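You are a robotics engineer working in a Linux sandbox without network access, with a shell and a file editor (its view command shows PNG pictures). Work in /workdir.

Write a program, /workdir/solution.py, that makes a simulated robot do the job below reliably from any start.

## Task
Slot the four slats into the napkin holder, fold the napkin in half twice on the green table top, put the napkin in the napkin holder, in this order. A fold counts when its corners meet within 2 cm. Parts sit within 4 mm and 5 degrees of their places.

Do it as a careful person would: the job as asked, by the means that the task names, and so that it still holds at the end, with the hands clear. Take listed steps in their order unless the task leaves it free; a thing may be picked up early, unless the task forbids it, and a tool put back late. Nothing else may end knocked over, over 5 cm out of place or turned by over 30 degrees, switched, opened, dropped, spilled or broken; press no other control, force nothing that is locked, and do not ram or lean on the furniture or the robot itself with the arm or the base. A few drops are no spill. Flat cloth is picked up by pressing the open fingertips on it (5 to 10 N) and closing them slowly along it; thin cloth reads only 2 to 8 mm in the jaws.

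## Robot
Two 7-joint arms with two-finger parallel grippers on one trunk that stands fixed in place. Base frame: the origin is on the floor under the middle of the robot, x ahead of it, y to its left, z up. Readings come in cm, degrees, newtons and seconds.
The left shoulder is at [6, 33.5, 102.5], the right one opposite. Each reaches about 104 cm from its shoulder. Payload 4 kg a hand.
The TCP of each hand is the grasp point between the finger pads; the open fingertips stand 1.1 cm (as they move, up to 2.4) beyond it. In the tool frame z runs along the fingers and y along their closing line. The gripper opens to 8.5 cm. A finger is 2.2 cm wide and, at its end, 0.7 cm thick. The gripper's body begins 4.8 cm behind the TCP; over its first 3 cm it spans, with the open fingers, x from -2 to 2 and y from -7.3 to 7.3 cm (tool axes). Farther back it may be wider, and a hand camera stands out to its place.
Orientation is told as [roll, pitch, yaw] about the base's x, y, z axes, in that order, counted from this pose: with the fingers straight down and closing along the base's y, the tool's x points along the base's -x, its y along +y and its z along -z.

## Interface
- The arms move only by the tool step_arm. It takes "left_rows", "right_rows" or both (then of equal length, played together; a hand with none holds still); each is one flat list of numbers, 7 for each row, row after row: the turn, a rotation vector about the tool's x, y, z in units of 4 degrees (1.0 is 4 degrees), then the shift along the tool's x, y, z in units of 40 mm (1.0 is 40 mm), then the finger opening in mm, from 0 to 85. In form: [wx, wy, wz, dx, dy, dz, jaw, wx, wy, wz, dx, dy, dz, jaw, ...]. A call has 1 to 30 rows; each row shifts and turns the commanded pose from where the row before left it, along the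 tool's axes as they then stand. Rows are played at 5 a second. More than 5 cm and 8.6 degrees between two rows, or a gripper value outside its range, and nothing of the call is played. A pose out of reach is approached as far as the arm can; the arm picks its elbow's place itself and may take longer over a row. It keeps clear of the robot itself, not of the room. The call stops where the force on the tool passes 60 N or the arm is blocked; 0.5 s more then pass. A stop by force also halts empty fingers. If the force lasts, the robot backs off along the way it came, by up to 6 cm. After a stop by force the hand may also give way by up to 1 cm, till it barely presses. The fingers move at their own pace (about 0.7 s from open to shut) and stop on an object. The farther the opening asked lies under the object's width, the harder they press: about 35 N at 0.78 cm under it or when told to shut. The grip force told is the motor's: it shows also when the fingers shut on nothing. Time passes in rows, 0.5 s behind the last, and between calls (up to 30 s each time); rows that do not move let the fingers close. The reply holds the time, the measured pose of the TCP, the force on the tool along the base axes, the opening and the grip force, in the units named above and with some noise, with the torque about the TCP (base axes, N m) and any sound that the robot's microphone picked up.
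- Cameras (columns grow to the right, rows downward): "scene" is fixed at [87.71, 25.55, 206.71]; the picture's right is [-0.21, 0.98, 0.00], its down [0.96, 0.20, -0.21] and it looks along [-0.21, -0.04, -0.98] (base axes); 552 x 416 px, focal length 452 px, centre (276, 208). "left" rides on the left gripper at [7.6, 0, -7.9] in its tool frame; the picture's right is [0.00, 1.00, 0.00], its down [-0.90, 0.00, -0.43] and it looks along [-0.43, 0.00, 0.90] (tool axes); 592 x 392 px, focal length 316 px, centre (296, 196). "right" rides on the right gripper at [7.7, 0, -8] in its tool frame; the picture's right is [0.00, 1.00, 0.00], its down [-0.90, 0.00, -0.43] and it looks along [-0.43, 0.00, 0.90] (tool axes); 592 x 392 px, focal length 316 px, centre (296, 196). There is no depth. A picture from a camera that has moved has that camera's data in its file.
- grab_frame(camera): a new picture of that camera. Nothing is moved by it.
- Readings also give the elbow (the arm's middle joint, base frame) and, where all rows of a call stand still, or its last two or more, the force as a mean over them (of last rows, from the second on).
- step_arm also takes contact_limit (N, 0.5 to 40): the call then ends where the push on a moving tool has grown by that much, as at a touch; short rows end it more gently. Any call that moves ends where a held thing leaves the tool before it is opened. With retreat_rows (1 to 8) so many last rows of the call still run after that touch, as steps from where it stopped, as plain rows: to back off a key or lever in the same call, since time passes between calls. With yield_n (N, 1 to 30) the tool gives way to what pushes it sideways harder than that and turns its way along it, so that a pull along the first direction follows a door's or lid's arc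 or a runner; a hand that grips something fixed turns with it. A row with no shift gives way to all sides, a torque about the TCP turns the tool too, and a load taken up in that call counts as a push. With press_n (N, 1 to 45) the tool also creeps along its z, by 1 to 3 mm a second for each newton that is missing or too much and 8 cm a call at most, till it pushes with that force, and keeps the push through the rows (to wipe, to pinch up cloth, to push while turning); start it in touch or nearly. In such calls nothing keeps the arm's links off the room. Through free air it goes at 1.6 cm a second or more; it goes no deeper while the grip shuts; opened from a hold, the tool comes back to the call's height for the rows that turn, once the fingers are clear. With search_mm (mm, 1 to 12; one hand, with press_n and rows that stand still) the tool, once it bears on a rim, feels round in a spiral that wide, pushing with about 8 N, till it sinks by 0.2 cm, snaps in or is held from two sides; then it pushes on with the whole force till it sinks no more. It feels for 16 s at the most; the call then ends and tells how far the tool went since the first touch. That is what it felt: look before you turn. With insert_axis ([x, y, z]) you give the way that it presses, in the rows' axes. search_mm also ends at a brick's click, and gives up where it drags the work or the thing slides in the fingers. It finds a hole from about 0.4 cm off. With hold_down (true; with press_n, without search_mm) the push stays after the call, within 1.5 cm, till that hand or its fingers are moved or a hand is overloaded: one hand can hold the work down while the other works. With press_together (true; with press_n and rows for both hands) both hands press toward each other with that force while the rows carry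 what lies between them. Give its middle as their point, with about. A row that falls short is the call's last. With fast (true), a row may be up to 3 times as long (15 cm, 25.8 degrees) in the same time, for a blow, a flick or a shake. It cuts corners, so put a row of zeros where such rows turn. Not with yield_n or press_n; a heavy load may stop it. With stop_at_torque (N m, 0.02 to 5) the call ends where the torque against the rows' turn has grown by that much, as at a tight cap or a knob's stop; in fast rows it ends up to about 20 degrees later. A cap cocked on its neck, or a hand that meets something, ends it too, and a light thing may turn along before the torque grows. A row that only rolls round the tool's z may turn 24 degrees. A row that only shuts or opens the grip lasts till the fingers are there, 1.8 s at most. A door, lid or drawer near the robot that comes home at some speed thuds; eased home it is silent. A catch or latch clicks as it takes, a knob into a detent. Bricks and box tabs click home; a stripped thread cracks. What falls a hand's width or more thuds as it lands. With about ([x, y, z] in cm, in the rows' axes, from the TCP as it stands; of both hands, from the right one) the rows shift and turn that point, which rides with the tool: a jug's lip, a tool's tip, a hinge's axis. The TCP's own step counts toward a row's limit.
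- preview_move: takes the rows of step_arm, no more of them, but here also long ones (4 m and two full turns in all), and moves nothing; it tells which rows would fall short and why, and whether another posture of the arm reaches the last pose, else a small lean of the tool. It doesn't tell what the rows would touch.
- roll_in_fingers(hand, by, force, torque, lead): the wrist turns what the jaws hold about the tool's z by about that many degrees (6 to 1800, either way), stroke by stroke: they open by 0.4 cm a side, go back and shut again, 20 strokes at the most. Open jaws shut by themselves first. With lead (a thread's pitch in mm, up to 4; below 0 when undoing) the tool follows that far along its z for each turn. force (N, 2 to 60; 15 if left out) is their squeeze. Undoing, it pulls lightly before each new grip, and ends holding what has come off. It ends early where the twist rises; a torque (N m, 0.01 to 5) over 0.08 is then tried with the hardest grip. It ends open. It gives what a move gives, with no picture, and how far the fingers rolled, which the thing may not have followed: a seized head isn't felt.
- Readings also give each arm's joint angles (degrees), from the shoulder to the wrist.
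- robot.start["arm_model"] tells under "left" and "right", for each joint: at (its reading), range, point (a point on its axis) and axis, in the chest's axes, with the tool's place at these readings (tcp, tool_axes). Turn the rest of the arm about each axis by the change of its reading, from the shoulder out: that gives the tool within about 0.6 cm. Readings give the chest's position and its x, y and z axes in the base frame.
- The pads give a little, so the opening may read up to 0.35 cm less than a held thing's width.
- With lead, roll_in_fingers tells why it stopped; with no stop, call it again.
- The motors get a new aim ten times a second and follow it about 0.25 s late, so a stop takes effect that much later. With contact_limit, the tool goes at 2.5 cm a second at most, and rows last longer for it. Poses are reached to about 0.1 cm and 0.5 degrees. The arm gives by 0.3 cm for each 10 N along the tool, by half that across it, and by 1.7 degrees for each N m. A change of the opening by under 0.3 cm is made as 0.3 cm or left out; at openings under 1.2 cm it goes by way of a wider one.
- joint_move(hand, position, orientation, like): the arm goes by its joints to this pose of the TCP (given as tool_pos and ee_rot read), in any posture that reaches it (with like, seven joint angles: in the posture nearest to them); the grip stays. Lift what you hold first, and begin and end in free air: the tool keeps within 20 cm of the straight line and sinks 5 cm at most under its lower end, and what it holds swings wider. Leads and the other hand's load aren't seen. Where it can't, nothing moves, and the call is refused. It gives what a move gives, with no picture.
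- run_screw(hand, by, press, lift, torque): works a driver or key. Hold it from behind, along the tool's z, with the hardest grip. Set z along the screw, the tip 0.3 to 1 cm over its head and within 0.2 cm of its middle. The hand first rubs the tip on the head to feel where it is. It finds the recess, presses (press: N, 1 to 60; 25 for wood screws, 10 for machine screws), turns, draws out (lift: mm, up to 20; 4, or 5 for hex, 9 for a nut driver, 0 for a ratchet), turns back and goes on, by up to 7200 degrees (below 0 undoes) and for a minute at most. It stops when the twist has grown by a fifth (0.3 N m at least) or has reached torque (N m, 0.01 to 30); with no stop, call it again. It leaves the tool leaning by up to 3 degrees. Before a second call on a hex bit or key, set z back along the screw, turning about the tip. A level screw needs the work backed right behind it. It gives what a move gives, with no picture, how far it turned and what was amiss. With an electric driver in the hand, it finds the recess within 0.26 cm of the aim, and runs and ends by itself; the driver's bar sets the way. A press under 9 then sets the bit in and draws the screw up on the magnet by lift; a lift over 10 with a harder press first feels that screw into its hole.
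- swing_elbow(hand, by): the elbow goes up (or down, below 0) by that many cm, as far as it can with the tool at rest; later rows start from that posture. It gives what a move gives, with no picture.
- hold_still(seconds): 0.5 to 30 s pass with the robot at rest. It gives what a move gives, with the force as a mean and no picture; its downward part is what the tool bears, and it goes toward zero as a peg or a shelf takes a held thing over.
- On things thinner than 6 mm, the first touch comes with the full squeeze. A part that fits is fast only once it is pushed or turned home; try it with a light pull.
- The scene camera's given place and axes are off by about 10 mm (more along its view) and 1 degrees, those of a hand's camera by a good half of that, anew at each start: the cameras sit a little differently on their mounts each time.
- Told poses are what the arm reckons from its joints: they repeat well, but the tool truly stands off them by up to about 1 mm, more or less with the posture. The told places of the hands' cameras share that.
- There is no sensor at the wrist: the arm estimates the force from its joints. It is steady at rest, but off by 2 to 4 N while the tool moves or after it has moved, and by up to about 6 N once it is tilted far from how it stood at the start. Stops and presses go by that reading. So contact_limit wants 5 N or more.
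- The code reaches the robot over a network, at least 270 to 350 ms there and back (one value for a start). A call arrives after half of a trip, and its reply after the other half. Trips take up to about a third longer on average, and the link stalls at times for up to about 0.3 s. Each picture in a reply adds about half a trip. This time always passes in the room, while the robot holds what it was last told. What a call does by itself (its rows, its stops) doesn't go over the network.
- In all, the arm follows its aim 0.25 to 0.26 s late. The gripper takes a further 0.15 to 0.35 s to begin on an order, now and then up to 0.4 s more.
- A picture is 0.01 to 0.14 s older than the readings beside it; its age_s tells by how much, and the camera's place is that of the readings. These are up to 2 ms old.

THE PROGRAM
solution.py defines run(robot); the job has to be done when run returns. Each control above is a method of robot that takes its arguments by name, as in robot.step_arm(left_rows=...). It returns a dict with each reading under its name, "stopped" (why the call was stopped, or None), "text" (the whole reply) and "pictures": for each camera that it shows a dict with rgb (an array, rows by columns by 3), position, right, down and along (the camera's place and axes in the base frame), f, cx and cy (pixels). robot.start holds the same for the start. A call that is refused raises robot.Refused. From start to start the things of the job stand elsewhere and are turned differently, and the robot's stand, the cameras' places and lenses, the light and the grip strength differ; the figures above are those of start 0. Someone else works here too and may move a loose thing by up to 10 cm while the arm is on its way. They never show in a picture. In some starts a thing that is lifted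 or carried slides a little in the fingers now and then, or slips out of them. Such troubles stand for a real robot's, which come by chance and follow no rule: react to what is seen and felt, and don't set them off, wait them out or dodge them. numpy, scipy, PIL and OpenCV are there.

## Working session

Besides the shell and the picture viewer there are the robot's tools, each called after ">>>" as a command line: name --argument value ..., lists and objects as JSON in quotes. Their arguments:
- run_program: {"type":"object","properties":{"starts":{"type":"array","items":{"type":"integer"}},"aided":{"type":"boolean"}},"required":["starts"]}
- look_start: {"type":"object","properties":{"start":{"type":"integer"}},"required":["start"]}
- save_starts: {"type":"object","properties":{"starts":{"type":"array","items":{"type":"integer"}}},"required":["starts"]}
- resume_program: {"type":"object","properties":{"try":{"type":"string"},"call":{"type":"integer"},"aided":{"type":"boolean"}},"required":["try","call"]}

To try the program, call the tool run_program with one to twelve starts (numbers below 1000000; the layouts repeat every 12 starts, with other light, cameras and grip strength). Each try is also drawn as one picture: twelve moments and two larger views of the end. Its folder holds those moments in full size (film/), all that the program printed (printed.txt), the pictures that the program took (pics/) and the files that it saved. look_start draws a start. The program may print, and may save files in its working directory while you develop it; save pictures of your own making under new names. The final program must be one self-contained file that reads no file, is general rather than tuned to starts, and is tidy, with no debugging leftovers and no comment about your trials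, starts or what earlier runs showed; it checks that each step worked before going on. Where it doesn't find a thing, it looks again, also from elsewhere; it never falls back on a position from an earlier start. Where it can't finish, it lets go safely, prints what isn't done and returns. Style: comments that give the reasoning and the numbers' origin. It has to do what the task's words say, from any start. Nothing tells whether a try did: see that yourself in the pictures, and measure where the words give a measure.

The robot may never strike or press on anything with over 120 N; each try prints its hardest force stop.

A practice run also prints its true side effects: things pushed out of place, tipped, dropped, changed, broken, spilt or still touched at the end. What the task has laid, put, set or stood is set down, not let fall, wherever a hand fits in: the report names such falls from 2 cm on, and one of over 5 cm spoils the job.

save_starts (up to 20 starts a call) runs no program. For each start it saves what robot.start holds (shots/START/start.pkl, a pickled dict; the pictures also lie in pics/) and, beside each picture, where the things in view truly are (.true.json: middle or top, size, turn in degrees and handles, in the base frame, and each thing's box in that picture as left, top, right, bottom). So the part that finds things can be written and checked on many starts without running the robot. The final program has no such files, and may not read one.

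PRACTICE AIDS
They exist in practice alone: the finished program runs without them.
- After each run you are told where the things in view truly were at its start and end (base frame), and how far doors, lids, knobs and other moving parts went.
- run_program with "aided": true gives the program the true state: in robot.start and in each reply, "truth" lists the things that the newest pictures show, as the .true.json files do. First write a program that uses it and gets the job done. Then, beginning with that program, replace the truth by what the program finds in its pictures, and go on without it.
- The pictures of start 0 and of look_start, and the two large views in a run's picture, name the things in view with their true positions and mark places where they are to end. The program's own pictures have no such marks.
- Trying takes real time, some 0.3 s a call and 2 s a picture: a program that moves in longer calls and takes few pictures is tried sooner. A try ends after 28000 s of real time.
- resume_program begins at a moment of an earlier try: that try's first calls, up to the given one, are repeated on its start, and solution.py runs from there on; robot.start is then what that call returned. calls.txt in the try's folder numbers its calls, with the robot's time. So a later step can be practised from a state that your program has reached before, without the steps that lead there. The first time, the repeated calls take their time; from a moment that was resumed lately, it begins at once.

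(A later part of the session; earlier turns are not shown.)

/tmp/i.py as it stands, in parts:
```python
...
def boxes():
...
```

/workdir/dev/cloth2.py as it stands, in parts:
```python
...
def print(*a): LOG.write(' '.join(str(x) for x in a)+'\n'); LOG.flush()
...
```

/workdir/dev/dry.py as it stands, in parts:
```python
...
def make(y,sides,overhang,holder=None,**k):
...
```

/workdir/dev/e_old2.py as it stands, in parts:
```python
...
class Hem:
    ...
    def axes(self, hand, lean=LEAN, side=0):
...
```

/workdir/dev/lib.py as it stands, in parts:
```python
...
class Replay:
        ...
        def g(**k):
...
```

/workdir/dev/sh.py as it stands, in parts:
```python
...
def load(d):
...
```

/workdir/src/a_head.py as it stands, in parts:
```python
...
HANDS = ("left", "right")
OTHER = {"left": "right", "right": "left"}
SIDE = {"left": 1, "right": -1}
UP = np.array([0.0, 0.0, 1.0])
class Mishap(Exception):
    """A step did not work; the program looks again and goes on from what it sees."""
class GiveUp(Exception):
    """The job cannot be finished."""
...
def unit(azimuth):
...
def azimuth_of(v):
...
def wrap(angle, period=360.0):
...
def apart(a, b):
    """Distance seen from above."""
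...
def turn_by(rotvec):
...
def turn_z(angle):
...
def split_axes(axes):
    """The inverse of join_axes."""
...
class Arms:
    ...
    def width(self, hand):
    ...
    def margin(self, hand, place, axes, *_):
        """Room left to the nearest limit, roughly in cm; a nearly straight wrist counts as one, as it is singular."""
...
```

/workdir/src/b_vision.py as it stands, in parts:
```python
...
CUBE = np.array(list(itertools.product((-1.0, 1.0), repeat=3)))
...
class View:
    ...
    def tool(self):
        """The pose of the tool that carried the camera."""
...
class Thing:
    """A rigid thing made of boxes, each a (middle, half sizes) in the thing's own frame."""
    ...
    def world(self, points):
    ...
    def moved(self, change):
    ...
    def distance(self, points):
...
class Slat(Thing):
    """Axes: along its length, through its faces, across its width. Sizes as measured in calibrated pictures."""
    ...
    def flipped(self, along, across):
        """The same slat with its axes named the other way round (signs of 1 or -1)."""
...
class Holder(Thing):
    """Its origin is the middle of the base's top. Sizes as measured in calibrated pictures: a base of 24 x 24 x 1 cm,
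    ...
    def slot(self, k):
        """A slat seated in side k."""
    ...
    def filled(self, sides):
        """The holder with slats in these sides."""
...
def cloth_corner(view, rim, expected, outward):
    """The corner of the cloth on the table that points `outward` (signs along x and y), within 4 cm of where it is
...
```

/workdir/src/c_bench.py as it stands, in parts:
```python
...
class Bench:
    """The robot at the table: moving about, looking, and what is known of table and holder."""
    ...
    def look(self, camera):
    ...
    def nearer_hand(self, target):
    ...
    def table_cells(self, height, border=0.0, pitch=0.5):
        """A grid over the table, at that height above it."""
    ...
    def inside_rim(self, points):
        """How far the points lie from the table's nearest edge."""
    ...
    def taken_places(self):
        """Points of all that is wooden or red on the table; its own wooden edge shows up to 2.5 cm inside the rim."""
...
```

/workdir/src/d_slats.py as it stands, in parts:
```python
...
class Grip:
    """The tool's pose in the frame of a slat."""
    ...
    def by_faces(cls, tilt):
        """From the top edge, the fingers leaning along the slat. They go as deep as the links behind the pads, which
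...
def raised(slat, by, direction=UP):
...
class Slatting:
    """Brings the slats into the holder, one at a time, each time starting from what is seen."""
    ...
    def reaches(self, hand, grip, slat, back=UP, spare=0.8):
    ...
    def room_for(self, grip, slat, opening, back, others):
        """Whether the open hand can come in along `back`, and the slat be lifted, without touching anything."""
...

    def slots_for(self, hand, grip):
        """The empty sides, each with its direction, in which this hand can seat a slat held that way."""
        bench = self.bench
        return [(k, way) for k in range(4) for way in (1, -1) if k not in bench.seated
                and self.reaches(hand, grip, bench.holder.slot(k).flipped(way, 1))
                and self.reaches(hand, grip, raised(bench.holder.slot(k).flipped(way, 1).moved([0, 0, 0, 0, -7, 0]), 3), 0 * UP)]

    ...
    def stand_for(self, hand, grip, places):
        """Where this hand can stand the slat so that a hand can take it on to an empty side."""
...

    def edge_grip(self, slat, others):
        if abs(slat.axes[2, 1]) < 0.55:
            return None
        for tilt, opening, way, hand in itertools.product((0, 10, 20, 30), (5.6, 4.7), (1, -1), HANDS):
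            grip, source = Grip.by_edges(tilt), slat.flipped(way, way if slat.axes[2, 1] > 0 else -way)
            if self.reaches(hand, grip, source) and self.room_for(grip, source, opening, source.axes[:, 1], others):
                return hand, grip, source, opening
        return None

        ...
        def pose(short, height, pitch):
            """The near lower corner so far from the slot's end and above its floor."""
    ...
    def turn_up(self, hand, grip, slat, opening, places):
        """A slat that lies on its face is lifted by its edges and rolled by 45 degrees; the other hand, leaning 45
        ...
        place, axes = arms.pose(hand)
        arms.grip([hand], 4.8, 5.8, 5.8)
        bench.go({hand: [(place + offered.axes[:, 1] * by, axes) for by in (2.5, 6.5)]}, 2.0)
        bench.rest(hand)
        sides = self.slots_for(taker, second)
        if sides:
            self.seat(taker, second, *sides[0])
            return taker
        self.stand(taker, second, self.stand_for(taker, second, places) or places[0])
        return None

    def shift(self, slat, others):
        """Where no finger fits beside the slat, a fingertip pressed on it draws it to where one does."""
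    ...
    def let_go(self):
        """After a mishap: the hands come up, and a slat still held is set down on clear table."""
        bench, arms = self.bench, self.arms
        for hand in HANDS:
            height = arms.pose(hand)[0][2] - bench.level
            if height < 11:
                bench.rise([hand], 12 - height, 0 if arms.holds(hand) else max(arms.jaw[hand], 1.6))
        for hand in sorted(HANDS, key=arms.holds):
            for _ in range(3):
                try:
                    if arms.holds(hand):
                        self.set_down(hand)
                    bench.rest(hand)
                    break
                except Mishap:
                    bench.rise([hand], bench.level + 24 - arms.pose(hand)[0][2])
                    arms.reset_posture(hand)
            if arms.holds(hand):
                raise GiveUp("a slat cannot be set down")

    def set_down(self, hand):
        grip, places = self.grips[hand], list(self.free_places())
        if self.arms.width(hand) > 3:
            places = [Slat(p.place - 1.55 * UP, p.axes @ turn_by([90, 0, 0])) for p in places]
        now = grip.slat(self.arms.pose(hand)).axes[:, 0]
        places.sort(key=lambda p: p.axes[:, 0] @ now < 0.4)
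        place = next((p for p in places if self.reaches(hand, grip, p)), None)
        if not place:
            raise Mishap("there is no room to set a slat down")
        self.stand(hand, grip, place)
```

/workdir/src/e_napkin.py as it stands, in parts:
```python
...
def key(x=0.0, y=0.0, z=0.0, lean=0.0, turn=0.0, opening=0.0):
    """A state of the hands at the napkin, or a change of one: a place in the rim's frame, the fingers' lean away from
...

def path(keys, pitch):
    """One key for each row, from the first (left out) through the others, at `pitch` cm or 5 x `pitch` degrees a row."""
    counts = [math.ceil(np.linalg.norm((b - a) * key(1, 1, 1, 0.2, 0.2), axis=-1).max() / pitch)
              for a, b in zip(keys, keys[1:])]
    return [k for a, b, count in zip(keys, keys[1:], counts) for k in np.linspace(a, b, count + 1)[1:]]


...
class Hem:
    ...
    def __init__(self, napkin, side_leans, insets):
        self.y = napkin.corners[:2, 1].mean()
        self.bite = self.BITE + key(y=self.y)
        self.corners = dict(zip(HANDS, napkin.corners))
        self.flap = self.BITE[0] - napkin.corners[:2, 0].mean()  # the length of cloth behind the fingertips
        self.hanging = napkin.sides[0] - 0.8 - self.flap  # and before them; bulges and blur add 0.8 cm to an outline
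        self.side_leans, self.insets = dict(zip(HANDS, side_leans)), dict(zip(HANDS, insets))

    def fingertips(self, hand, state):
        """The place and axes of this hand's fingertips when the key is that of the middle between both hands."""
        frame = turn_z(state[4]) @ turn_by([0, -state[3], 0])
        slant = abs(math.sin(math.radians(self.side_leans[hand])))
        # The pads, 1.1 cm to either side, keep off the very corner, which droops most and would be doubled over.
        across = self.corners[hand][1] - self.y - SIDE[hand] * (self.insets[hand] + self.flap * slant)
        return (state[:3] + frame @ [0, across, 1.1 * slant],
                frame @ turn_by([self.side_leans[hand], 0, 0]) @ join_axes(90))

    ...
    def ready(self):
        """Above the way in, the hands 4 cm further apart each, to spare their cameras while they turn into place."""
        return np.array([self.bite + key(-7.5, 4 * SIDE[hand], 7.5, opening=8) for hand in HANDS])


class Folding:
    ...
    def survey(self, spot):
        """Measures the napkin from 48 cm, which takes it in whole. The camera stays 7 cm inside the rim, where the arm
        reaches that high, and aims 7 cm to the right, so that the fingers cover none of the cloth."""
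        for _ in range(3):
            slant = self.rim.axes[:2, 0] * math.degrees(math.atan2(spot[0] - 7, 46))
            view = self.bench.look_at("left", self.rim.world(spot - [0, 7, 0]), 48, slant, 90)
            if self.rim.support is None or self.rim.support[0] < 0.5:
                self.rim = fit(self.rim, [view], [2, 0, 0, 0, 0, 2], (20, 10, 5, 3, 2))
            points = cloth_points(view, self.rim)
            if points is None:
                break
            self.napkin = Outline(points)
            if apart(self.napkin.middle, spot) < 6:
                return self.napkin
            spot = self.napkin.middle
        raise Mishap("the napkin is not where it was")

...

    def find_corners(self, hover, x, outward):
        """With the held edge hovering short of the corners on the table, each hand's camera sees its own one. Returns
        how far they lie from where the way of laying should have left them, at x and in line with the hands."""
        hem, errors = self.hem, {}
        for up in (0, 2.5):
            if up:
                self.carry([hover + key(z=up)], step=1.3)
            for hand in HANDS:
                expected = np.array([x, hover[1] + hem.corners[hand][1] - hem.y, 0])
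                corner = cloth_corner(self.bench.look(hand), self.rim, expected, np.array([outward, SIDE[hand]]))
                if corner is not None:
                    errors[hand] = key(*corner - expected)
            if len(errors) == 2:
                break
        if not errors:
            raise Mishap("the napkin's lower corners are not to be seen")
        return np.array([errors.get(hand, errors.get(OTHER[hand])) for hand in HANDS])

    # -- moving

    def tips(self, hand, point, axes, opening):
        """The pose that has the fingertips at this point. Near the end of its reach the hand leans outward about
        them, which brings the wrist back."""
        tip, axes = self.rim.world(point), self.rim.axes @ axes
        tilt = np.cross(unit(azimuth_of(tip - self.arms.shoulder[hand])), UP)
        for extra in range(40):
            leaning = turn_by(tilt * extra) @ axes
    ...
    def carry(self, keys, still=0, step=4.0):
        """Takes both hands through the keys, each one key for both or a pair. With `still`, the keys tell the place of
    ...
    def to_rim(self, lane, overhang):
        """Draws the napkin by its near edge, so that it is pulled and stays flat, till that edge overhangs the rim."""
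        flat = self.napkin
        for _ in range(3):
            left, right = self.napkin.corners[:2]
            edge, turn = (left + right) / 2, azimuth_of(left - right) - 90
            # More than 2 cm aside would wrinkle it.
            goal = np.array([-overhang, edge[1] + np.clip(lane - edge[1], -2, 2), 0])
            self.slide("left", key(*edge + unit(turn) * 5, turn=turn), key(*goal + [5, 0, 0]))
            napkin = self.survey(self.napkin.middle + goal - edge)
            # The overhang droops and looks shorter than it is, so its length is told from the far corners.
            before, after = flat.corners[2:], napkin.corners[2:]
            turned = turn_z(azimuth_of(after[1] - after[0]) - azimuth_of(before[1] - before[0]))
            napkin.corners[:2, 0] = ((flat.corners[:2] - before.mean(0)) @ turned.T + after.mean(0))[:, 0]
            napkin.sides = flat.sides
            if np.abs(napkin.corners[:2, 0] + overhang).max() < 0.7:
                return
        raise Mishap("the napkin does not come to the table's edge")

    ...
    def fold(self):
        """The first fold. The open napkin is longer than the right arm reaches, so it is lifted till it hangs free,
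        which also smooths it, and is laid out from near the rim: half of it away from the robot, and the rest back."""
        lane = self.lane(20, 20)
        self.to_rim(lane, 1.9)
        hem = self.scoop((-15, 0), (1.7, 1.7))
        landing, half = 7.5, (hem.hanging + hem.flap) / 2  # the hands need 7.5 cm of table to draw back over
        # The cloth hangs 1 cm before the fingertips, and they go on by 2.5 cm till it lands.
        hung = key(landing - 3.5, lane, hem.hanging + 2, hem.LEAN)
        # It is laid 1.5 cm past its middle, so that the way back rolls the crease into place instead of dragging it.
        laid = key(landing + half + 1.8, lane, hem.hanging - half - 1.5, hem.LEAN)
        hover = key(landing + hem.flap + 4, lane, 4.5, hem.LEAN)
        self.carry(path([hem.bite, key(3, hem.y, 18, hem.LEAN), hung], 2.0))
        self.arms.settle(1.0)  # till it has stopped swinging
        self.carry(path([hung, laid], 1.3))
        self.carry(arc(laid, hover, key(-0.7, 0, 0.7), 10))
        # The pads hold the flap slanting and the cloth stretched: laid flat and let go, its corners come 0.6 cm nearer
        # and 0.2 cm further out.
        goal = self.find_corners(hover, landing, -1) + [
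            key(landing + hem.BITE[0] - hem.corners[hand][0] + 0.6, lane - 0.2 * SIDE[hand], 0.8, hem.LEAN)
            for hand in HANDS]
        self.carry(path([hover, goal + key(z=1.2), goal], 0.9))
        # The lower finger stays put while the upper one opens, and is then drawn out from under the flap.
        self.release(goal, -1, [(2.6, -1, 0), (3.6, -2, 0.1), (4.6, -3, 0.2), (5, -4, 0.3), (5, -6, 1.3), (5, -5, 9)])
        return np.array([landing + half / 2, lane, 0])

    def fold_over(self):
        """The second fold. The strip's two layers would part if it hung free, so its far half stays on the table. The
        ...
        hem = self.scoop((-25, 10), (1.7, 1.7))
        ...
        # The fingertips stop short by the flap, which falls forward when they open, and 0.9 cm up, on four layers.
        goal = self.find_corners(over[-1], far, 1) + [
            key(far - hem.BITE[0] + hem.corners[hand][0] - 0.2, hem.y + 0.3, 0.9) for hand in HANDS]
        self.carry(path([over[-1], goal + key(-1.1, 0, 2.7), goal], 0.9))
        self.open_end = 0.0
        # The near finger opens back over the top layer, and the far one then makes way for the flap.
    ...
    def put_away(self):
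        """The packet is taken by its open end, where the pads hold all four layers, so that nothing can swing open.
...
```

View /workdir/z.png

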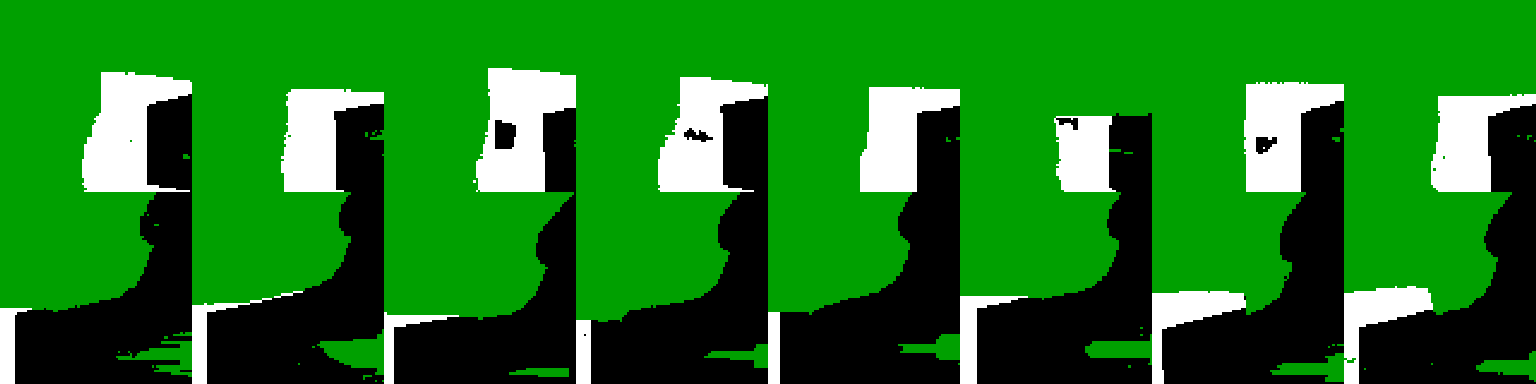

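```bash
cd /workdir; cp -r src dev/src_029; python - <<'E'
import re
p='src/e_napkin.py'; s=open(p).read()
def rep(a,b):
    global s
    assert s.count(a)==1,(s.count(a),a); s=s.replace(a,b)
rep('''        self.corners = dict(zip(HANDS, napkin.corners))
        self.flap = self.BITE[0] - napkin.corners[:2, 0].mean()  # the length of cloth behind the fingertips
''','''        self.across = dict(zip(HANDS, napkin.corners[:2, 1] - self.y))
        self.flaps = np.array([key(self.BITE[0] - x) for x in napkin.corners[:2, 0]])  # the cloth behind the fingertips
        self.flap = self.flaps[:, 0].mean()
''')
rep('''across = self.corners[hand][1] - self.y - SIDE''','''across = self.across[hand] - SIDE''')
a=s.index('    def find_corners'); b=s.index('    # -- moving')
s=s[:a]+'''    def find_corners(self, hover, expected, outward):
        """With the held edge hovering short of the corners on the table, each hand's camera sees its own one. Returns
        for each hand the key that would put its held corner over that one, which should be near the key `expected`."""
        expected, errors = np.broadcast_to(expected, (2, 6)), {}
        for up in (0, 2.5):
            if up:
                self.carry([hover + key(z=up)], step=1.3)
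            for hand, state in zip(HANDS, expected):
                place = state[:3] + [0, self.hem.across[hand], 0]
                corner = cloth_corner(self.bench.look(hand), self.rim, place, np.array([outward, SIDE[hand]]))
                if corner is not None:
                    errors[hand] = key(*corner - place)
            if len(errors) == 2:
                break
        if not errors:
            raise Mishap("the napkin's lower corners are not to be seen")
        return expected + [errors.get(hand, errors.get(OTHER[hand])) for hand in HANDS]

'''+s[b:]
a=s.index('            # The overhang droops and'); b=s.index('        raise Mishap("the napkin does not come')
s=s[:a]+'''            napkin.corners[:2, 0] -= 0.3  # the overhang droops by 20 degrees and looks that much shorter than it is
            misses = napkin.corners[:2, 0] + overhang
            if abs(misses.mean()) < 0.65 and np.ptp(misses) < 1.3:
                return
'''+s[b:]
rep('''        flat = self.napkin
        for _ in range(3):''','''        for _ in range(3):''')
rep('''        goal = self.find_corners(hover, landing, -1) + [
            key(landing + hem.BITE[0] - hem.corners[hand][0] + 0.6, lane - 0.2 * SIDE[hand], 0.8, hem.LEAN)
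            for hand in HANDS]
''','''        goal = self.find_corners(hover, key(landing, lane), -1) + hem.flaps + key(0.6, 0, 0.8, hem.LEAN) + 0.2 * INWARD
''')
rep('''        goal = self.find_corners(over[-1], far, 1) + [
            key(far - hem.BITE[0] + hem.corners[hand][0] - 0.2, hem.y + 0.3, 0.9) for hand in HANDS]
        self.carry(path([over[-1], goal + key(-1.1, 0, 2.7), goal], 0.9))
''','''        corners, short = self.find_corners(over[-1], key(far, hem.y), 1), key(-0.05, 0.3, 0.9) - hem.flaps
        low = corners + short + key(z=0.6)
        self.carry(path([over[-1], low + key(-1.1, 0, 2.1), low], 0.9))
        # Bending the cloth down shifts its lower half by up to 1 cm. The fingers now hide the very corners, but not
        # the edge between them.
        corners[:, 0] = self.find_corners(low, corners + 2 * INWARD, 1)[:, 0]
        goal = corners + short
        self.carry(path([low, goal + key(z=0.6), goal], 0.5))
''')
rep('''def path(keys, pitch):''','''INWARD = np.array([key(y=-SIDE[hand]) for hand in HANDS])  # each hand 1 cm towards the other


def path(keys, pitch):''')
rep('''        return np.array([self.bite + key(-7.5, 4 * SIDE[hand], 7.5, opening=8) for hand in HANDS])''','''        return self.bite + key(-7.5, 0, 7.5, opening=8) - 4 * INWARD''')
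open(p,'w').write(s)
E
grep -n "napkin.sides\|hem.corners\|\.hanging =" src/e_napkin.py; cat dev/mock.py | head -70; cat dev/dry.py; python - <<'E'
import json,glob
for s in range(12):
    fs=glob.glob(f'/workdir/shots/{s}/pics/*scene*.true.json')
    if fs:
        T=json.load(open(fs[0])); T=T if isinstance(T,list) else T.get('things',T)
        print(s,[(t['name'][:8],t.get('centre'),t.get('yaw')) for t in T if t['name'] in('napkin holder','slotted block')])
E
```

```text
43:        self.hanging = napkin.sides[0] - 0.8 - self.flap  # and before them; bulges and blur add 0.8 cm to an outline
98:            self.side = napkin.sides.max()
99:        halved = napkin.sides < 0.75 * self.side
109:        if np.abs(napkin.sides - np.where(halved, self.side / 2 + 0.4, self.side)).max() > 2.5 or napkin.fullness < 0.78:
241:        radius = np.hypot(*napkin.sides) / 2
248:            keys.append(turned + key(y=self.lane(napkin.sides.min() / 2 + 2, 20.5) - turned[1]))
303:        self.to_rim(self.lane(self.napkin.sides[1] / 2 + 2, 20.5), 2.2)
361:        if self.napkin.sides.max() > 0.75 * self.side:
"""dry run: kinematic robot with frozen truth and pictures. usage: mock.py [starts]"""
import sys,pickle,json,glob,runpy,os,copy,numpy as np,builtins,symtable
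from scipy.spatial.transform import Rotation as Rot
D=np.diag([-1.,1,-1])
class Mock:
    class Refused(Exception): pass
    def __init__(s,n):
        s.start=pickle.load(open(f'/workdir/shots/{n}/start.pkl','rb'))
        s.start['truth']=json.load(open(glob.glob(f'/workdir/shots/{n}/pics/*scene.true.json')[0]))['things']
        s.start['mock']=1; s.r=dict(s.start); s.calls=0
    def step_arm(s,**k):
        s.r=r=dict(s.r); n=0; s.calls+=1
        for h in('left','right'):
            if h+'_rows' not in k: continue
            rows=np.array(k[h+'_rows']).reshape(-1,7); assert 1<=len(rows)<=30 and n in(0,len(rows)); n=len(rows)
            p=np.array(r[h+'_tool_pos'],float); R=Rot.from_euler('xyz',r[h+'_ee_rot'],degrees=True).as_matrix()@D
            for w in rows:
                assert np.linalg.norm(w[3:6])*4<=5 and np.linalg.norm(w[:3])*4<=8.6 and 0<=w[6]<=85,w
                p=p+R@w[3:6]*4; R=R@Rot.from_rotvec(w[:3]*4,degrees=True).as_matrix()
            r[h+'_tool_pos']=p.tolist(); r[h+'_ee_rot']=Rot.from_matrix(R@D).as_euler('xyz',degrees=True).tolist(); r[h+'_width']=max(.2,rows[-1][6]/10)
        r['time']=r['time']+n*.2+.9; r['stopped']=None; r['text']=''; return r
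    def grab_frame(s,camera): return {'pictures':{camera:s.start['pictures'][camera]},'truth':s.start['truth'],'text':'','stopped':None}
    def hold_still(s,seconds): return s.r
def names(f):
    src=open(f).read(); top=symtable.symtable(src,f,'exec'); known={x.get_name() for x in top.get_symbols() if x.is_assigned() or x.is_imported() or x.is_namespace()}|set(dir(builtins))
    def walk(t):
        for x in t.get_symbols():
            if x.is_global() and x.is_referenced() and x.get_name() not in known: print('UNDEFINED',x.get_name(),'in',t.get_name())
        for c in t.get_children(): walk(c)
    walk(top)
if __name__=='__main__':
    names('/workdir/solution.py'); os.makedirs('/tmp/mock',exist_ok=True); os.chdir('/tmp/mock')
    for n in sys.argv[1:]:
        m=Mock(int(n)); runpy.run_path('/workdir/solution.py')['run'](m); print(n,'ok',m.calls,'calls',round(m.r['time']),'s',[l.strip()[8:].split(' n ')[0] for l in open('log.txt') if 'margins' in l][:0])
import sys; sys.path.insert(0,'/workdir/dev')
import lib
from lib import *
import pickle, types
class R: start=pickle.load(open('/workdir/shots/0/start.pkl','rb'))
class FB:
    def __init__(s,holder=None):
        s.arms=Arms(R); s.table=Thing([49.8+29,25,74],np.eye(3),[([0,0,-1.5],[30,60,1.5])]); s.out=[]; s.holder=holder; s.last={}; s.all=[]
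        s.arms.pose=lambda h: s.last[h][:2]; s.arms.width=lambda h:.3; s.arms.settle=lambda t=0:0
        s.arms.grip=lambda *a,**k:0; s.arms.move=lambda h,*w,**k:s.go({h:w}); s.rest=lambda *a:0
        s.look=lambda c: types.SimpleNamespace(cloth=np.zeros((5,5),bool),dark=np.zeros((5,5),bool)); s.let_go=lambda:0; s.rise=lambda *a:0
    def go(s,ways,step=4):
        s.all.append(ways)
        s.out.append({h:min(s.arms.margin(h,*p) for p in w) for h,w in ways.items()}); s.last.update({h:w[-1] for h,w in ways.items()})
        s.arms.jaw.update({h:w[-1][2] for h,w in ways.items()})
        if len(ways)==2:
            pts=lambda a:a[0]+gripper_points(a[2])@a[1].T
            d=min(np.linalg.norm(pts(a)[::3,None]-pts(b)[::3],axis=-1).min() for a,b in zip(ways['left'],ways['right']))
            s.out[-1]['gap']=d
            if s.holder: s.out[-1]['hol']=min(s.holder.distance(pts(a)).min() for w in ways.values() for a in w)
    def show(s): return ' | '.join(' '.join('%.1f'%v for v in o.values()) for o in s.out)
lib.cloth_corner=lambda v,r,e,o:e
lib.fit=lambda *a,**k:types.SimpleNamespace(support=[1])
lib.Slatting=lambda b:types.SimpleNamespace(run=lambda:0)
def make(y,sides,overhang,holder=None,**k):
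    b=FB(holder); f=Folding(b); f.rim=Rim([49.8,0,74],np.eye(3)); f.check_unmoved=lambda:0; f.to_rim=lambda *a:0; f.lane=lambda *a:y
    f.napkin=types.SimpleNamespace(corners=np.array([[-overhang,y+sides[1]/2-.5,0],[-overhang,y-sides[1]/2+.5,0],[0,0,0],[0,0,0]]),sides=np.array(sides),middle=np.array([sides[0]/2-overhang,y,0]),turn=0)
    f.__dict__.update(k); return b,f
if __name__=='__main__':
  for y in (22,29): b,f=make(y,(33.4,33.2),1.9); f.fold(); print('fold',y,b.show())
  for y in (18,20.5,24): b,f=make(y,(33,17),2.2); f.fold_over(); print('over',y,b.show())
  for x,y,t in ((66.6,-10.3,17),(74.6,-11.8,-15),(71.3,-13,34),(73,-8,-27),(75,-13,40),(64,-6,-44)):
      b,f=make(26,(16.8,17.2),2.6,Holder([x,y,75],turn_z(t)).filled(range(4))); f.put_away(); print('put',x,y,t,b.show())
  for s,o in (((33.4,33.2),1.9),((33,17),2.2),((16.8,17.2),2.6)):
      b,f=make(24,s,o); f.scoop((-20,5),(2,2)); b.out.clear(); f.let_go(); print('back',b.show())
  b,f=make(24,(17,33),-5); f.folds=1; print(f.arrange(-90),b.show())
0 [('napkin h', [66.6, -10.3, 76.1], -163.0), ('napkin h', None, -163.0), ('slotted ', [64.2, 53.7, 74.9], -126.0)]
1 [('napkin h', [68.3, -7.4, 76.1], 18.0), ('napkin h', None, 18.0), ('slotted ', [62.0, 59.1, 74.9], -104.0)]
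2 [('napkin h', [67.8, -7.4, 76.1], 89.0), ('napkin h', None, 89.0), ('slotted ', [68.0, 55.4, 74.9], -122.0)]
3 [('napkin h', [73.1, -8.2, 76.1], 153.0), ('napkin h', None, 153.0)]
4 [('napkin h', [71.3, -13.0, 76.1], -146.0), ('napkin h', None, -146.0), ('slotted ', [63.3, 52.6, 74.9], -100.0)]
5 [('napkin h', [64.1, -9.2, 76.1], 2.0), ('napkin h', None, 2.0), ('slotted ', [62.1, 54.3, 74.9], -73.0)]
6 [('napkin h', [70.8, -8.5, 76.1], 118.0), ('napkin h', None, 118.0), ('slotted ', [63.8, 54.5, 74.9], -70.0)]
7 [('napkin h', [74.6, -11.8, 76.1], 75.0), ('napkin h', None, 75.0), ('slotted ', [68.5, 53.9, 74.9], -97.0)]
8 [('napkin h', [66.6, -6.0, 76.1], -89.0), ('napkin h', None, -89.0), ('slotted ', [68.9, 54.7, 74.9], -113.0)]
9 [('napkin h', [72.5, -11.8, 76.1], -162.0), ('napkin h', None, -162.0), ('slotted ', [62.7, 58.6, 74.9], -74.0)]
10 [('napkin h', [71.2, -7.2, 76.1], 72.0), ('napkin h', None, 72.0), ('slotted ', [65.1, 59.2, 74.9], -117.0)]
11 [('napkin h', [69.6, -6.3, 76.1], -95.0), ('napkin h', None, -95.0), ('slotted ', [64.1, 58.0, 74.9], -88.0)]
```

```bash
cd /workdir; python - <<'E'
p='src/d_slats.py'; s=open(p).read()
def rep(a,b):
    global s
    assert s.count(a)==1,(s.count(a),a); s=s.replace(a,b)
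a=s.index('    def slots_for'); b=s.index('    def edge_grip')
s=s[:a]+'''    def seats(self, hand, grip, slot, spare=0.8):
        """Whether the hand reaches the slot, also with the slat pitched as it goes in."""
        return (self.reaches(hand, grip, slot, UP, spare)
                and self.reaches(hand, grip, raised(slot.moved([0, 0, 0, 0, -7, 0]), 3), 0 * UP, spare))

    def slots_for(self, hand, grip):
        """The empty sides, each with its direction, in which this hand can seat a slat held that way."""
        bench = self.bench
        return [(k, way) for k in range(4) for way in (1, -1)
                if k not in bench.seated and self.seats(hand, grip, bench.holder.slot(k).flipped(way, 1))]

    def face_grips(self, slat, others):
        """(hand, grip, slat) for each way to take a slat that stands on its edge, the best first."""
        for tilt, hand, way in itertools.product(self.TILTS, HANDS, (1, -1)):
            grip, source = Grip.by_faces(tilt), slat.flipped(way, 1)
            back = source.axes[:, 2]
            if self.reaches(hand, grip, source, back) and self.room_for(grip, source, 2.0, back, others):
                yield hand, grip, source

    def free_places(self):
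        """Upright poses on clear table, those nearest the holder first. They lie far enough inside the rim for a slat
        to topple, and askew, so that none runs along the napkin's edge."""
        bench = self.bench
        taken, middles = bench.taken_places()[::3], bench.table_cells(2.0, -8.0, 3.0).reshape(-1, 3)
        middles = [p for p in middles if apart(p, self.arms.shoulder[bench.nearer_hand(p)]) < 85]
        slats = (Slat(middle, turn_z(turn)) for middle in sorted(middles, key=lambda p: apart(p, bench.holder.place))
                 for turn in range(15, 180, 30))
        return [slat.flipped(way, 1) for slat in slats for way in (1, -1)
                if bench.inside_rim(slat.world(CUBE * Slat.boxes[0, 1])).min() > 5 and slat.distance(taken).min() > 7]

    def relay_places(self):
        """The free places from which a hand can take a slat on to an empty side, with some reach to spare."""
        takers = [(hand, grip) for grip in map(Grip.by_faces, self.TILTS[::2]) for hand in HANDS
                  if self.slots_for(hand, grip)]
        return [place for place in self.free_places() if any(
            self.reaches(hand, grip, place.flipped(way, 1), UP, 1.6) for hand, grip in takers for way in (1, -1))]

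    def handle(self, slats):
        """Takes one of the slats a step on: into a side, to where the other hand reaches it, or back on its edge.
        Returns the hand that is left over the holder, if any."""
        bench = self.bench
        slats = [s.flipped(1, 1 if s.axes[2, 2] > 0 else -1) for s in slats]
        # Whatever lies on top goes first; of a row, the one that is nearest the robot.
        slats.sort(key=lambda s: (-round(s.place[2] - bench.level - 2.6), s.place[0]))
        jobs = [(s, [bench.holder] + [o for o in slats if o is not s]) for s in slats]
        holds = [hold for job in jobs if job[0].axes[2, 2] > 0.75 for hold in self.face_grips(*job)]
        for hand, grip, source in holds:
            sides = self.slots_for(hand, grip)
            if sides:
                self.seat(hand, self.take(hand, grip, source, 2.0), *sides[0])
                return hand
        places = self.relay_places()
        for (hand, grip, source), place in itertools.product(holds, places):
            if self.reaches(hand, grip, place):
                return self.stand(hand, self.take(hand, grip, source, 2.0), place)
        for slat, others in jobs:
            plan = self.edge_grip(slat, others)
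            if plan:
                return self.turn_up(*plan, places)
        if jobs[0][0].axes[2, 2] > 0.95:
            raise Mishap("a slat stands where it cannot be taken")
        return self.shift(*jobs[0])

'''+s[b:]
rep('''        self.stand(taker, second, self.stand_for(taker, second, places) or places[0])
        return None
''','''        return self.set_down(taker, places)
''')
a=s.index('    def set_down')
s=s[:a]+'''    def set_down(self, hand, places):
        """Sets the slat down as it is held, upright or flat, on the first of the places that needs no wide turn."""
        grip = self.grips[hand]
        if self.arms.width(hand) > 3:
            places = [Slat(p.place - 1.55 * UP, p.axes @ turn_by([90, 0, 0])) for p in places]
        now = grip.slat(self.arms.pose(hand)).axes[:, 0]
        for place in sorted(places, key=lambda p: p.axes[:, 0] @ now < 0.4):
            if self.reaches(hand, grip, place):
                return self.stand(hand, grip, place)
        raise Mishap("there is no room to set a slat down")
'''
rep("self.set_down(hand)\n","self.set_down(hand, self.free_places())\n")
open(p,'w').write(s)
E
cat > dev/mc.py <<'E'
"""planner Monte Carlo: mc.py n seed [disp]"""
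import sys; sys.path.insert(0,'/workdir/dev')
import lib
from lib import *
import pickle
class R: start=pickle.load(open('/workdir/shots/0/start.pkl','rb'))
LAY=[(66.6,-10.3,17,64.2,53.7,-126),(68.3,-7.4,18,62,59.1,-104),(67.8,-7.4,-1,68,55.4,-122),(73.1,-8.2,-27,64,55,-100),(71.3,-13,34,63.3,52.6,-100),(64.1,-9.2,2,62.1,54.3,-73),(70.8,-8.5,28,63.8,54.5,-70),(74.6,-11.8,-15,68.5,53.9,-97),(66.6,-6,1,68.9,54.7,-113),(72.5,-11.8,18,62.7,58.6,-74),(71.2,-7.2,-18,65.1,59.2,-117),(69.6,-6.3,-5,64.1,58,-88)]
def sim(L,ty=25):
    b=Bench(R); b.holder=Holder([L[0],L[1],75],turn_z(L[2])); b.table=Thing([79.3,ty,74],np.eye(3),[([0,0,-1.5],[30.5,60,1.5])])
    rack=Thing([L[3],L[4],75],turn_z(L[5])); slats=[Slat(rack.world([0,o,1.46]),rack.axes) for o in (-4.9,-1.63,1.63,4.9)]
    S=Slatting(b); out=[]; st={}
    b.taken_places=lambda: np.vstack([rack.world(np.mgrid[-7:7.1:.5,-6.5:6.6:.5,0:1].reshape(3,-1).T),b.holder.world(np.mgrid[-12:13:2,-12:13:2,0:1].reshape(3,-1).T)]+[s.world(Slat.body) for s in slats])
    def take(hand,grip,slat,opening):
        slats.remove(min(slats,key=lambda s:apart(s.place,slat.place))); st['t']=f"{hand[0]}{split_axes(grip.axes)[1]:.0f}"; return grip
    def seat(hand,grip,side,way): b.seated.append(side); b.holder=b.holder.filled(b.seated); out.append(f"{st['t']}>{side}")
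    def stand(hand,grip,place): slats.insert(0,place); out.append(f"{st['t']}@({place.place[0]:.0f},{place.place[1]:.0f},{azimuth_of(place.axes[:,0]):.0f})")
    def drag(hand,grip,k,way,goal):
        out.append(f"MOVE{hand[0]}{k}{(goal.place-b.holder.place)[:2].round(1)}{wrap(azimuth_of(goal.axes[:,0])-azimuth_of(b.holder.axes[:,0])):.0f}"); b.holder=goal
    S.take,S.seat,S.stand,S.drag_holder=take,seat,stand,drag
    def bad(*a): raise GiveUp('shift')
    S.shift=bad
    try:
        for _ in range(12):
            if hasattr(S,'fetch_holder') and S.fetch_holder(): continue
            if len(b.seated)==4: return True,out
            slats.sort(key=lambda s:apart(s.place,b.holder.place)); S.handle([s for s in slats if apart(s.place,slats[0].place)<12])
        out.append('LOOP')
    except (Mishap,GiveUp) as e: out.append(str(e))
    return False,out
if __name__=='__main__':
    n,seed=int(sys.argv[1]),int(sys.argv[2]); disp=float(sys.argv[3]) if len(sys.argv)>3 else 0; g=np.random.default_rng(seed); ok=0
    for i in range(n or 12):
        L=np.array(LAY[i] if not n else [g.uniform(63,76),g.uniform(-14,-5),g.uniform(-45,45),g.uniform(61,70),g.uniform(52,60),g.uniform(-130,-65)],float)
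        if disp:
            j=3*g.integers(2); L[j:j+2]+=unit(g.uniform(0,360))[:2]*disp; L[0]=max(L[0],62); L[3]=max(L[3],57)
        t=time.time(); r,out=sim(L); ok+=r
        if not r or not n or 'MOVE' in ''.join(out): print('ok ' if r else 'BAD',L.round(1),' '.join(out),'%.0fs'%(time.time()-t),flush=True)
    print(ok,'of',n or 12)
E
python dev/mc.py 0 0
```

```text
ok  [  66.6  -10.3   17.    64.2   53.7 -126. ] l30>0 l30>1 l30>2 l48>3 1s
ok  [  68.3   -7.4   18.    62.    59.1 -104. ] l30>0 l30>1 l30>2 l44>3 1s
BAD [  67.8   -7.4   -1.    68.    55.4 -122. ] l30>1 l30>2 l30>3 a slat stands where it cannot be taken 1s
ok  [  73.1   -8.2  -27.    64.    55.  -100. ] l30>2 l30>3 l28>1 l30@(57,9,75) r30>0 2s
ok  [  71.3  -13.    34.    63.3   52.6 -100. ] l30>0 l30>1 l28>2 l30@(66,9,45) r28>3 2s
ok  [ 64.1  -9.2   2.   62.1  54.3 -73. ] l30>1 l30>2 l30>3 l36>0 1s
ok  [ 70.8  -8.5  28.   63.8  54.5 -70. ] l30>0 l30>1 l30>2 l30@(72,15,15) r24>3 2s
BAD [ 74.6 -11.8 -15.   68.5  53.9 -97. ] l30>1 l30>2 l32>3 a slat stands where it cannot be taken 1s
ok  [  66.6   -6.     1.    68.9   54.7 -113. ] l30>1 l30>2 l30>3 l44>0 1s
ok  [ 72.5 -11.8  18.   62.7  58.6 -74. ] l30>1 l30>2 l42>0 l30@(72,9,15) r22>3 2s
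ok  [  71.2   -7.2  -18.    65.1   59.2 -117. ] l30>2 l30>3 l24>1 l30@(72,18,15) r30>0 1s
BAD [ 69.6  -6.3  -5.   64.1  58.  -88. ] l30>2 l30>3 l26>1 a slat stands where it cannot be taken 1s
9 of 12
```

```bash
cd /workdir; cat > /tmp/t3.py <<'E'
import sys; sys.path.insert(0,'/workdir/dev')
from mc import *
for L in (LAY[2],LAY[7],LAY[11]):
    b=Bench(R); b.holder=Holder([L[0],L[1],75],turn_z(L[2])); b.table=Thing([79.3,25,74],np.eye(3),[([0,0,-1.5],[30.5,60,1.5])]); b.seated=[1,2,3]
    b.taken_places=lambda: b.holder.world(np.mgrid[-12:13:2,-12:13:2,0:1].reshape(3,-1).T)
    S=Slatting(b)
    for h in HANDS:
      for way in (1,-1):
        print(h,way,[(t,round(min(b.arms.margin(h,*Grip.by_faces(t).tool(raised(b.holder.slot(0).flipped(way,1),z))) for z in (0,6.5)),1),round(b.arms.margin(h,*Grip.by_faces(t).tool(raised(b.holder.slot(0).flipped(way,1).moved([0,0,0,0,-7,0]),3))),1)) for t in (20,30,40,44,48,52)])
    P=S.relay_places(); print(len(P),len(S.free_places()))
    for t in (30,40,44,50):
        g=Grip.by_faces(t); print(t,g.place,[(p.place[:2].round().tolist(),round(azimuth_of(p.axes[:,0]))) for p in S.free_places() if S.reaches('right',g,p)][:8])
E
python /tmp/t3.py
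```

```text
left 1 [(20, np.float64(-15.3), np.float64(-16.9)), (30, np.float64(-18.5), np.float64(-20.2)), (40, np.float64(-22.2), np.float64(-23.9)), (44, np.float64(-23.9), np.float64(-25.6)), (48, np.float64(-25.6), np.float64(-27.4)), (52, np.float64(-26.5), np.float64(-28.2))]
left -1 [(20, np.float64(-6.6), np.float64(-4.7)), (30, np.float64(-4.2), np.float64(-2.7)), (40, np.float64(-2.1), np.float64(-1.1)), (44, np.float64(-1.4), np.float64(-0.7)), (48, np.float64(-0.8), np.float64(-0.3)), (52, np.float64(-0.5), np.float64(-0.2))]
right 1 [(20, np.float64(-1.5), np.float64(-0.1)), (30, np.float64(-0.0), np.float64(1.0)), (40, np.float64(1.1), np.float64(1.6)), (44, np.float64(1.3), np.float64(1.6)), (48, np.float64(1.5), np.float64(1.5)), (52, np.float64(1.5), np.float64(1.4))]
right -1 [(20, np.float64(-8.0), np.float64(-9.1)), (30, np.float64(-10.6), np.float64(-11.9)), (40, np.float64(-13.7), np.float64(-15.1)), (44, np.float64(-15.1), np.float64(-16.6)), (48, np.float64(-16.6), np.float64(-18.2)), (52, np.float64(-17.5), np.float64(-19.0))]
0 2126
30 [0.2 0.  2. ] [([69.0, 15.0], 15), ([69.0, 15.0], -15), ([66.0, 15.0], 15), ([66.0, 15.0], -15), ([72.0, 15.0], 15), ([75.0, 15.0], 15), ([81.0, -27.0], 15), ([84.0, -27.0], 15)]
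40 [-1.68  0.    2.27] [([69.0, 15.0], 15), ([69.0, 15.0], -15), ([66.0, 15.0], 15), ([66.0, 15.0], -15), ([72.0, 15.0], 15), ([72.0, 15.0], -15), ([75.0, 15.0], 15), ([75.0, 15.0], -15)]
44 [-2.75  0.    2.38] [([69.0, 15.0], 15), ([69.0, 15.0], -15), ([66.0, 15.0], 15), ([66.0, 15.0], -15), ([72.0, 15.0], 15), ([72.0, 15.0], -15), ([75.0, 15.0], 15), ([75.0, 15.0], -15)]
50 [-4.    0.    2.53] [([69.0, 15.0], 15), ([69.0, 15.0], -15), ([66.0, 15.0], 15), ([66.0, 15.0], -15), ([72.0, 15.0], 15), ([72.0, 15.0], -15), ([81.0, 12.0], -15), ([75.0, 15.0], 15)]
left 1 [(20, np.float64(-22.5), np.float64(-23.5)), (30, np.float64(-24.7), np.float64(-25.8)), (40, np.float64(-27.3), np.float64(-28.5)), (44, np.float64(-28.5), np.float64(-29.7)), (48, np.float64(-29.8), np.float64(-31.1)), (52, np.float64(-30.5), np.float64(-31.8))]
left -1 [(20, np.float64(-17.4), np.float64(-16.3)), (30, np.float64(-16.2), np.float64(-15.4)), (40, np.float64(-15.4), np.float64(-15.1)), (44, np.float64(-15.2), np.float64(-15.0)), (48, np.float64(-15.1), np.float64(-15.2)), (52, np.float64(-15.2), np.float64(-15.3))]
right 1 [(20, np.float64(-4.5), np.float64(-2.5)), (30, np.float64(-2.1), np.float64(-0.6)), (40, np.float64(-0.1), np.float64(0.9)), (44, np.float64(0.6), np.float64(1.4)), (48, np.float64(1.2), np.float64(1.7)), (52, np.float64(1.5), np.float64(1.7))]
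right -1 [(20, np.float64(-13.2), np.float64(-14.8)), (30, np.float64(-16.4), np.float64(-18.1)), (40, np.float64(-20.1), np.float64(-21.8)), (44, np.float64(-21.7), np.float64(-23.5)), (48, np.float64(-23.5), np.float64(-25.3)), (52, np.float64(-24.4), np.float64(-26.1))]
0 2254
30 [0.2 0.  2. ] [([57.0, -3.0], 75), ([57.0, -3.0], -105), ([75.0, 9.0], -15), ([57.0, 0.0], 75), ([57.0, 3.0], 75), ([72.0, 12.0], -15), ([69.0, 12.0], 15), ([69.0, 12.0], -15)]
40 [-1.68  0.    2.27] [([57.0, -3.0], 75), ([75.0, 9.0], -15), ([78.0, 9.0], -15), ([57.0, 0.0], 75), ([81.0, 9.0], -15), ([57.0, 3.0], 75), ([75.0, 12.0], -15), ([72.0, 12.0], -15)]
44 [-2.75  0.    2.38] [([57.0, -3.0], 75), ([84.0, 6.0], -15), ([75.0, 9.0], -15), ([78.0, 9.0], -15), ([57.0, 0.0], 75), ([81.0, 9.0], -15), ([57.0, 3.0], 75), ([75.0, 12.0], -15)]
50 [-4.    0.    2.53] [([57.0, -3.0], 75), ([84.0, 6.0], -15), ([75.0, 9.0], -15), ([78.0, 9.0], -15), ([57.0, 0.0], 75), ([81.0, 9.0], -15), ([84.0, 9.0], -15), ([57.0, 3.0], 75)]
left 1 [(20, np.float64(-16.0), np.float64(-17.4)), (30, np.float64(-18.8), np.float64(-20.3)), (40, np.float64(-22.1), np.float64(-23.6)), (44, np.float64(-23.6), np.float64(-25.2)), (48, np.float64(-25.2), np.float64(-26.8)), (52, np.float64(-26.1), np.float64(-27.6))]
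left -1 [(20, np.float64(-8.6), np.float64(-7.0)), (30, np.float64(-6.7), np.float64(-5.5)), (40, np.float64(-5.2), np.float64(-4.5)), (44, np.float64(-4.7), np.float64(-4.2)), (48, np.float64(-4.3), np.float64(-4.1)), (52, np.float64(-4.2), np.float64(-4.1))]
right 1 [(20, np.float64(-2.7), np.float64(-1.0)), (30, np.float64(-0.8), np.float64(0.5)), (40, np.float64(0.8), np.float64(1.5)), (44, np.float64(1.2), np.float64(1.7)), (48, np.float64(1.6), np.float64(1.8)), (52, np.float64(1.7), np.float64(1.8))]
right -1 [(20, np.float64(-10.3), np.float64(-11.6)), (30, np.float64(-13.2), np.float64(-14.7)), (40, np.float64(-16.6), np.float64(-18.1)), (44, np.float64(-18.1), np.float64(-19.7)), (48, np.float64(-19.8), np.float64(-21.4)), (52, np.float64(-20.6), np.float64(-22.3))]
0 2070
30 [0.2 0.  2. ] [([69.0, 15.0], -15), ([66.0, 15.0], -15), ([81.0, -27.0], 15), ([69.0, 18.0], 15), ([72.0, 18.0], 15), ([66.0, 18.0], 15), ([66.0, 18.0], -15), ([75.0, 18.0], 15)]
40 [-1.68  0.    2.27] [([69.0, 15.0], -15), ([72.0, 15.0], -15), ([66.0, 15.0], -15), ([75.0, 15.0], -15), ([69.0, 18.0], 15), ([69.0, 18.0], -15), ([72.0, 18.0], 15), ([66.0, 18.0], 15)]
44 [-2.75  0.    2.38] [([69.0, 15.0], -15), ([72.0, 15.0], -15), ([66.0, 15.0], -15), ([75.0, 15.0], -15), ([69.0, 18.0], 15), ([69.0, 18.0], -15), ([72.0, 18.0], 15), ([72.0, 18.0], -15)]
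50 [-4.    0.    2.53] [([69.0, 15.0], -15), ([72.0, 15.0], -15), ([66.0, 15.0], -15), ([75.0, 15.0], -15), ([78.0, 15.0], -15), ([69.0, 18.0], 15), ([69.0, 18.0], -15), ([72.0, 18.0], 15)]
```

```bash
cd /workdir; sed -i 's/map(Grip.by_faces, self.TILTS\[::2\])/map(Grip.by_faces, self.TILTS[::3])/' src/d_slats.py; python dev/mc.py 0 0 | grep -E "BAD|of|67.8|74.6|69.6"; python dev/mc.py 60 1 | cut -c1-120; cat > /tmp/t4.py <<'E'
import sys; sys.path.insert(0,'/workdir/dev')
from dry import *
for x,y in ((75,-13),(78,-14),(80,-16),(82,-18),(72,-22),(66,-24),(85,-5),(84,-12)):
  o=[]
  for t in (-50,-30,-10,10,30,37):
    b,f=make(26,(16.8,17.2),2.6,Holder([x,y,75],turn_z(t)).filled(range(4))); f.put_away(); O=b.out[3:]
    o.append('%.1f/%.1f/%.1f'%(min(min(q['left'],q['right']) for q in O),min(q['gap'] for q in O),min(q['hol'] for q in O)))
  print(x,y,'dl %.0f dr %.0f'%(np.hypot(x-6,y-33.5),np.hypot(x-6,y+33.5)),*o)
E
python /tmp/t4.py
```

```text
ok  [  67.8   -7.4   -1.    68.    55.4 -122. ] l30>1 l30>2 l30>3 l30@(69,15,15) r38>0 2s
ok  [ 74.6 -11.8 -15.   68.5  53.9 -97. ] l30>1 l30>2 l32>3 l30@(57,-3,75) r46>0 1s
ok  [ 69.6  -6.3  -5.   64.1  58.  -88. ] l30>2 l30>3 l26>1 l30@(69,18,15) r42>0 2s
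12 of 12
BAD [ 73.8 -10.3   4.5  61.2  58.  -95. ] l30>1 l30>2 l44>3 a slat stands where it cannot be taken 2s
BAD [ 75.5  -7.5   3.7  63.5  53.3 -67. ] l30>1 l30>2 l40>3 a slat stands where it cannot be taken 2s
BAD [ 74.6 -10.2   8.1  61.2  57.4 -70.3] l30>1 l30>2 l48>3 a slat stands where it cannot be taken 2s
BAD [ 71.1  -7.8   1.9  63.8  55.2 -68.8] l30>1 l30>2 l32>3 a slat stands where it cannot be taken 2s
BAD [  74.2   -7.4    9.2   63.6   58.3 -113.7] l30>1 l30>2 l44>3 a slat stands where it cannot be taken 1s
BAD [  75.4   -6.8   15.4   68.6   59.5 -128.5] l28>1 l30>2 l30@(69,12,15) r24>3 a slat stands where it cannot be taken 
BAD [ 71.2  -8.5 -42.1  68.3  58.3 -70.5] l30>1 l30>2 l26>3 a slat stands where it cannot be taken 1s
53 of 60
75 -13 dl 83 dr 72 -0.6/1.5/-0.3 0.8/2.7/0.3 0.8/2.5/0.5 0.8/2.5/0.5 0.8/2.5/0.5 0.5/2.5/0.5
78 -14 dl 86 dr 75 -3.6/1.5/-0.4 0.8/2.7/-0.1 0.8/2.5/0.5 0.8/2.5/0.5 0.8/2.5/0.5 0.8/2.5/0.5
80 -16 dl 89 dr 76 -6.2/1.5/-0.4 -1.8/2.7/-0.4 0.8/2.7/0.2 0.8/2.5/0.5 0.8/2.5/0.5 0.8/2.5/0.5
82 -18 dl 92 dr 78 -8.9/1.5/-0.4 -4.4/2.7/-0.4 0.7/2.7/-0.2 0.8/2.7/0.3 0.8/2.7/0.4 0.7/2.7/0.4
72 -22 dl 86 dr 67 -2.2/1.8/-0.4 0.8/2.7/0.1 0.8/2.5/0.5 0.8/2.5/0.5 0.8/2.5/0.5 -1.1/2.5/0.5
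66 -24 dl 83 dr 61 0.8/2.1/-0.1 0.8/2.5/0.5 0.8/2.5/0.5 0.8/2.5/0.5 -0.4/2.5/0.5 -2.0/2.5/0.5
85 -5 dl 88 dr 84 -6.6/1.1/-0.4 -2.5/2.5/-0.4 0.8/2.7/0.1 0.8/2.5/0.5 0.8/2.7/0.1 0.8/2.4/-0.1
84 -12 dl 90 dr 81 -8.2/1.5/-0.4 -3.8/2.7/-0.4 0.8/2.7/-0.1 0.8/2.7/0.5 0.8/2.6/0.4 0.8/2.7/0.2
```

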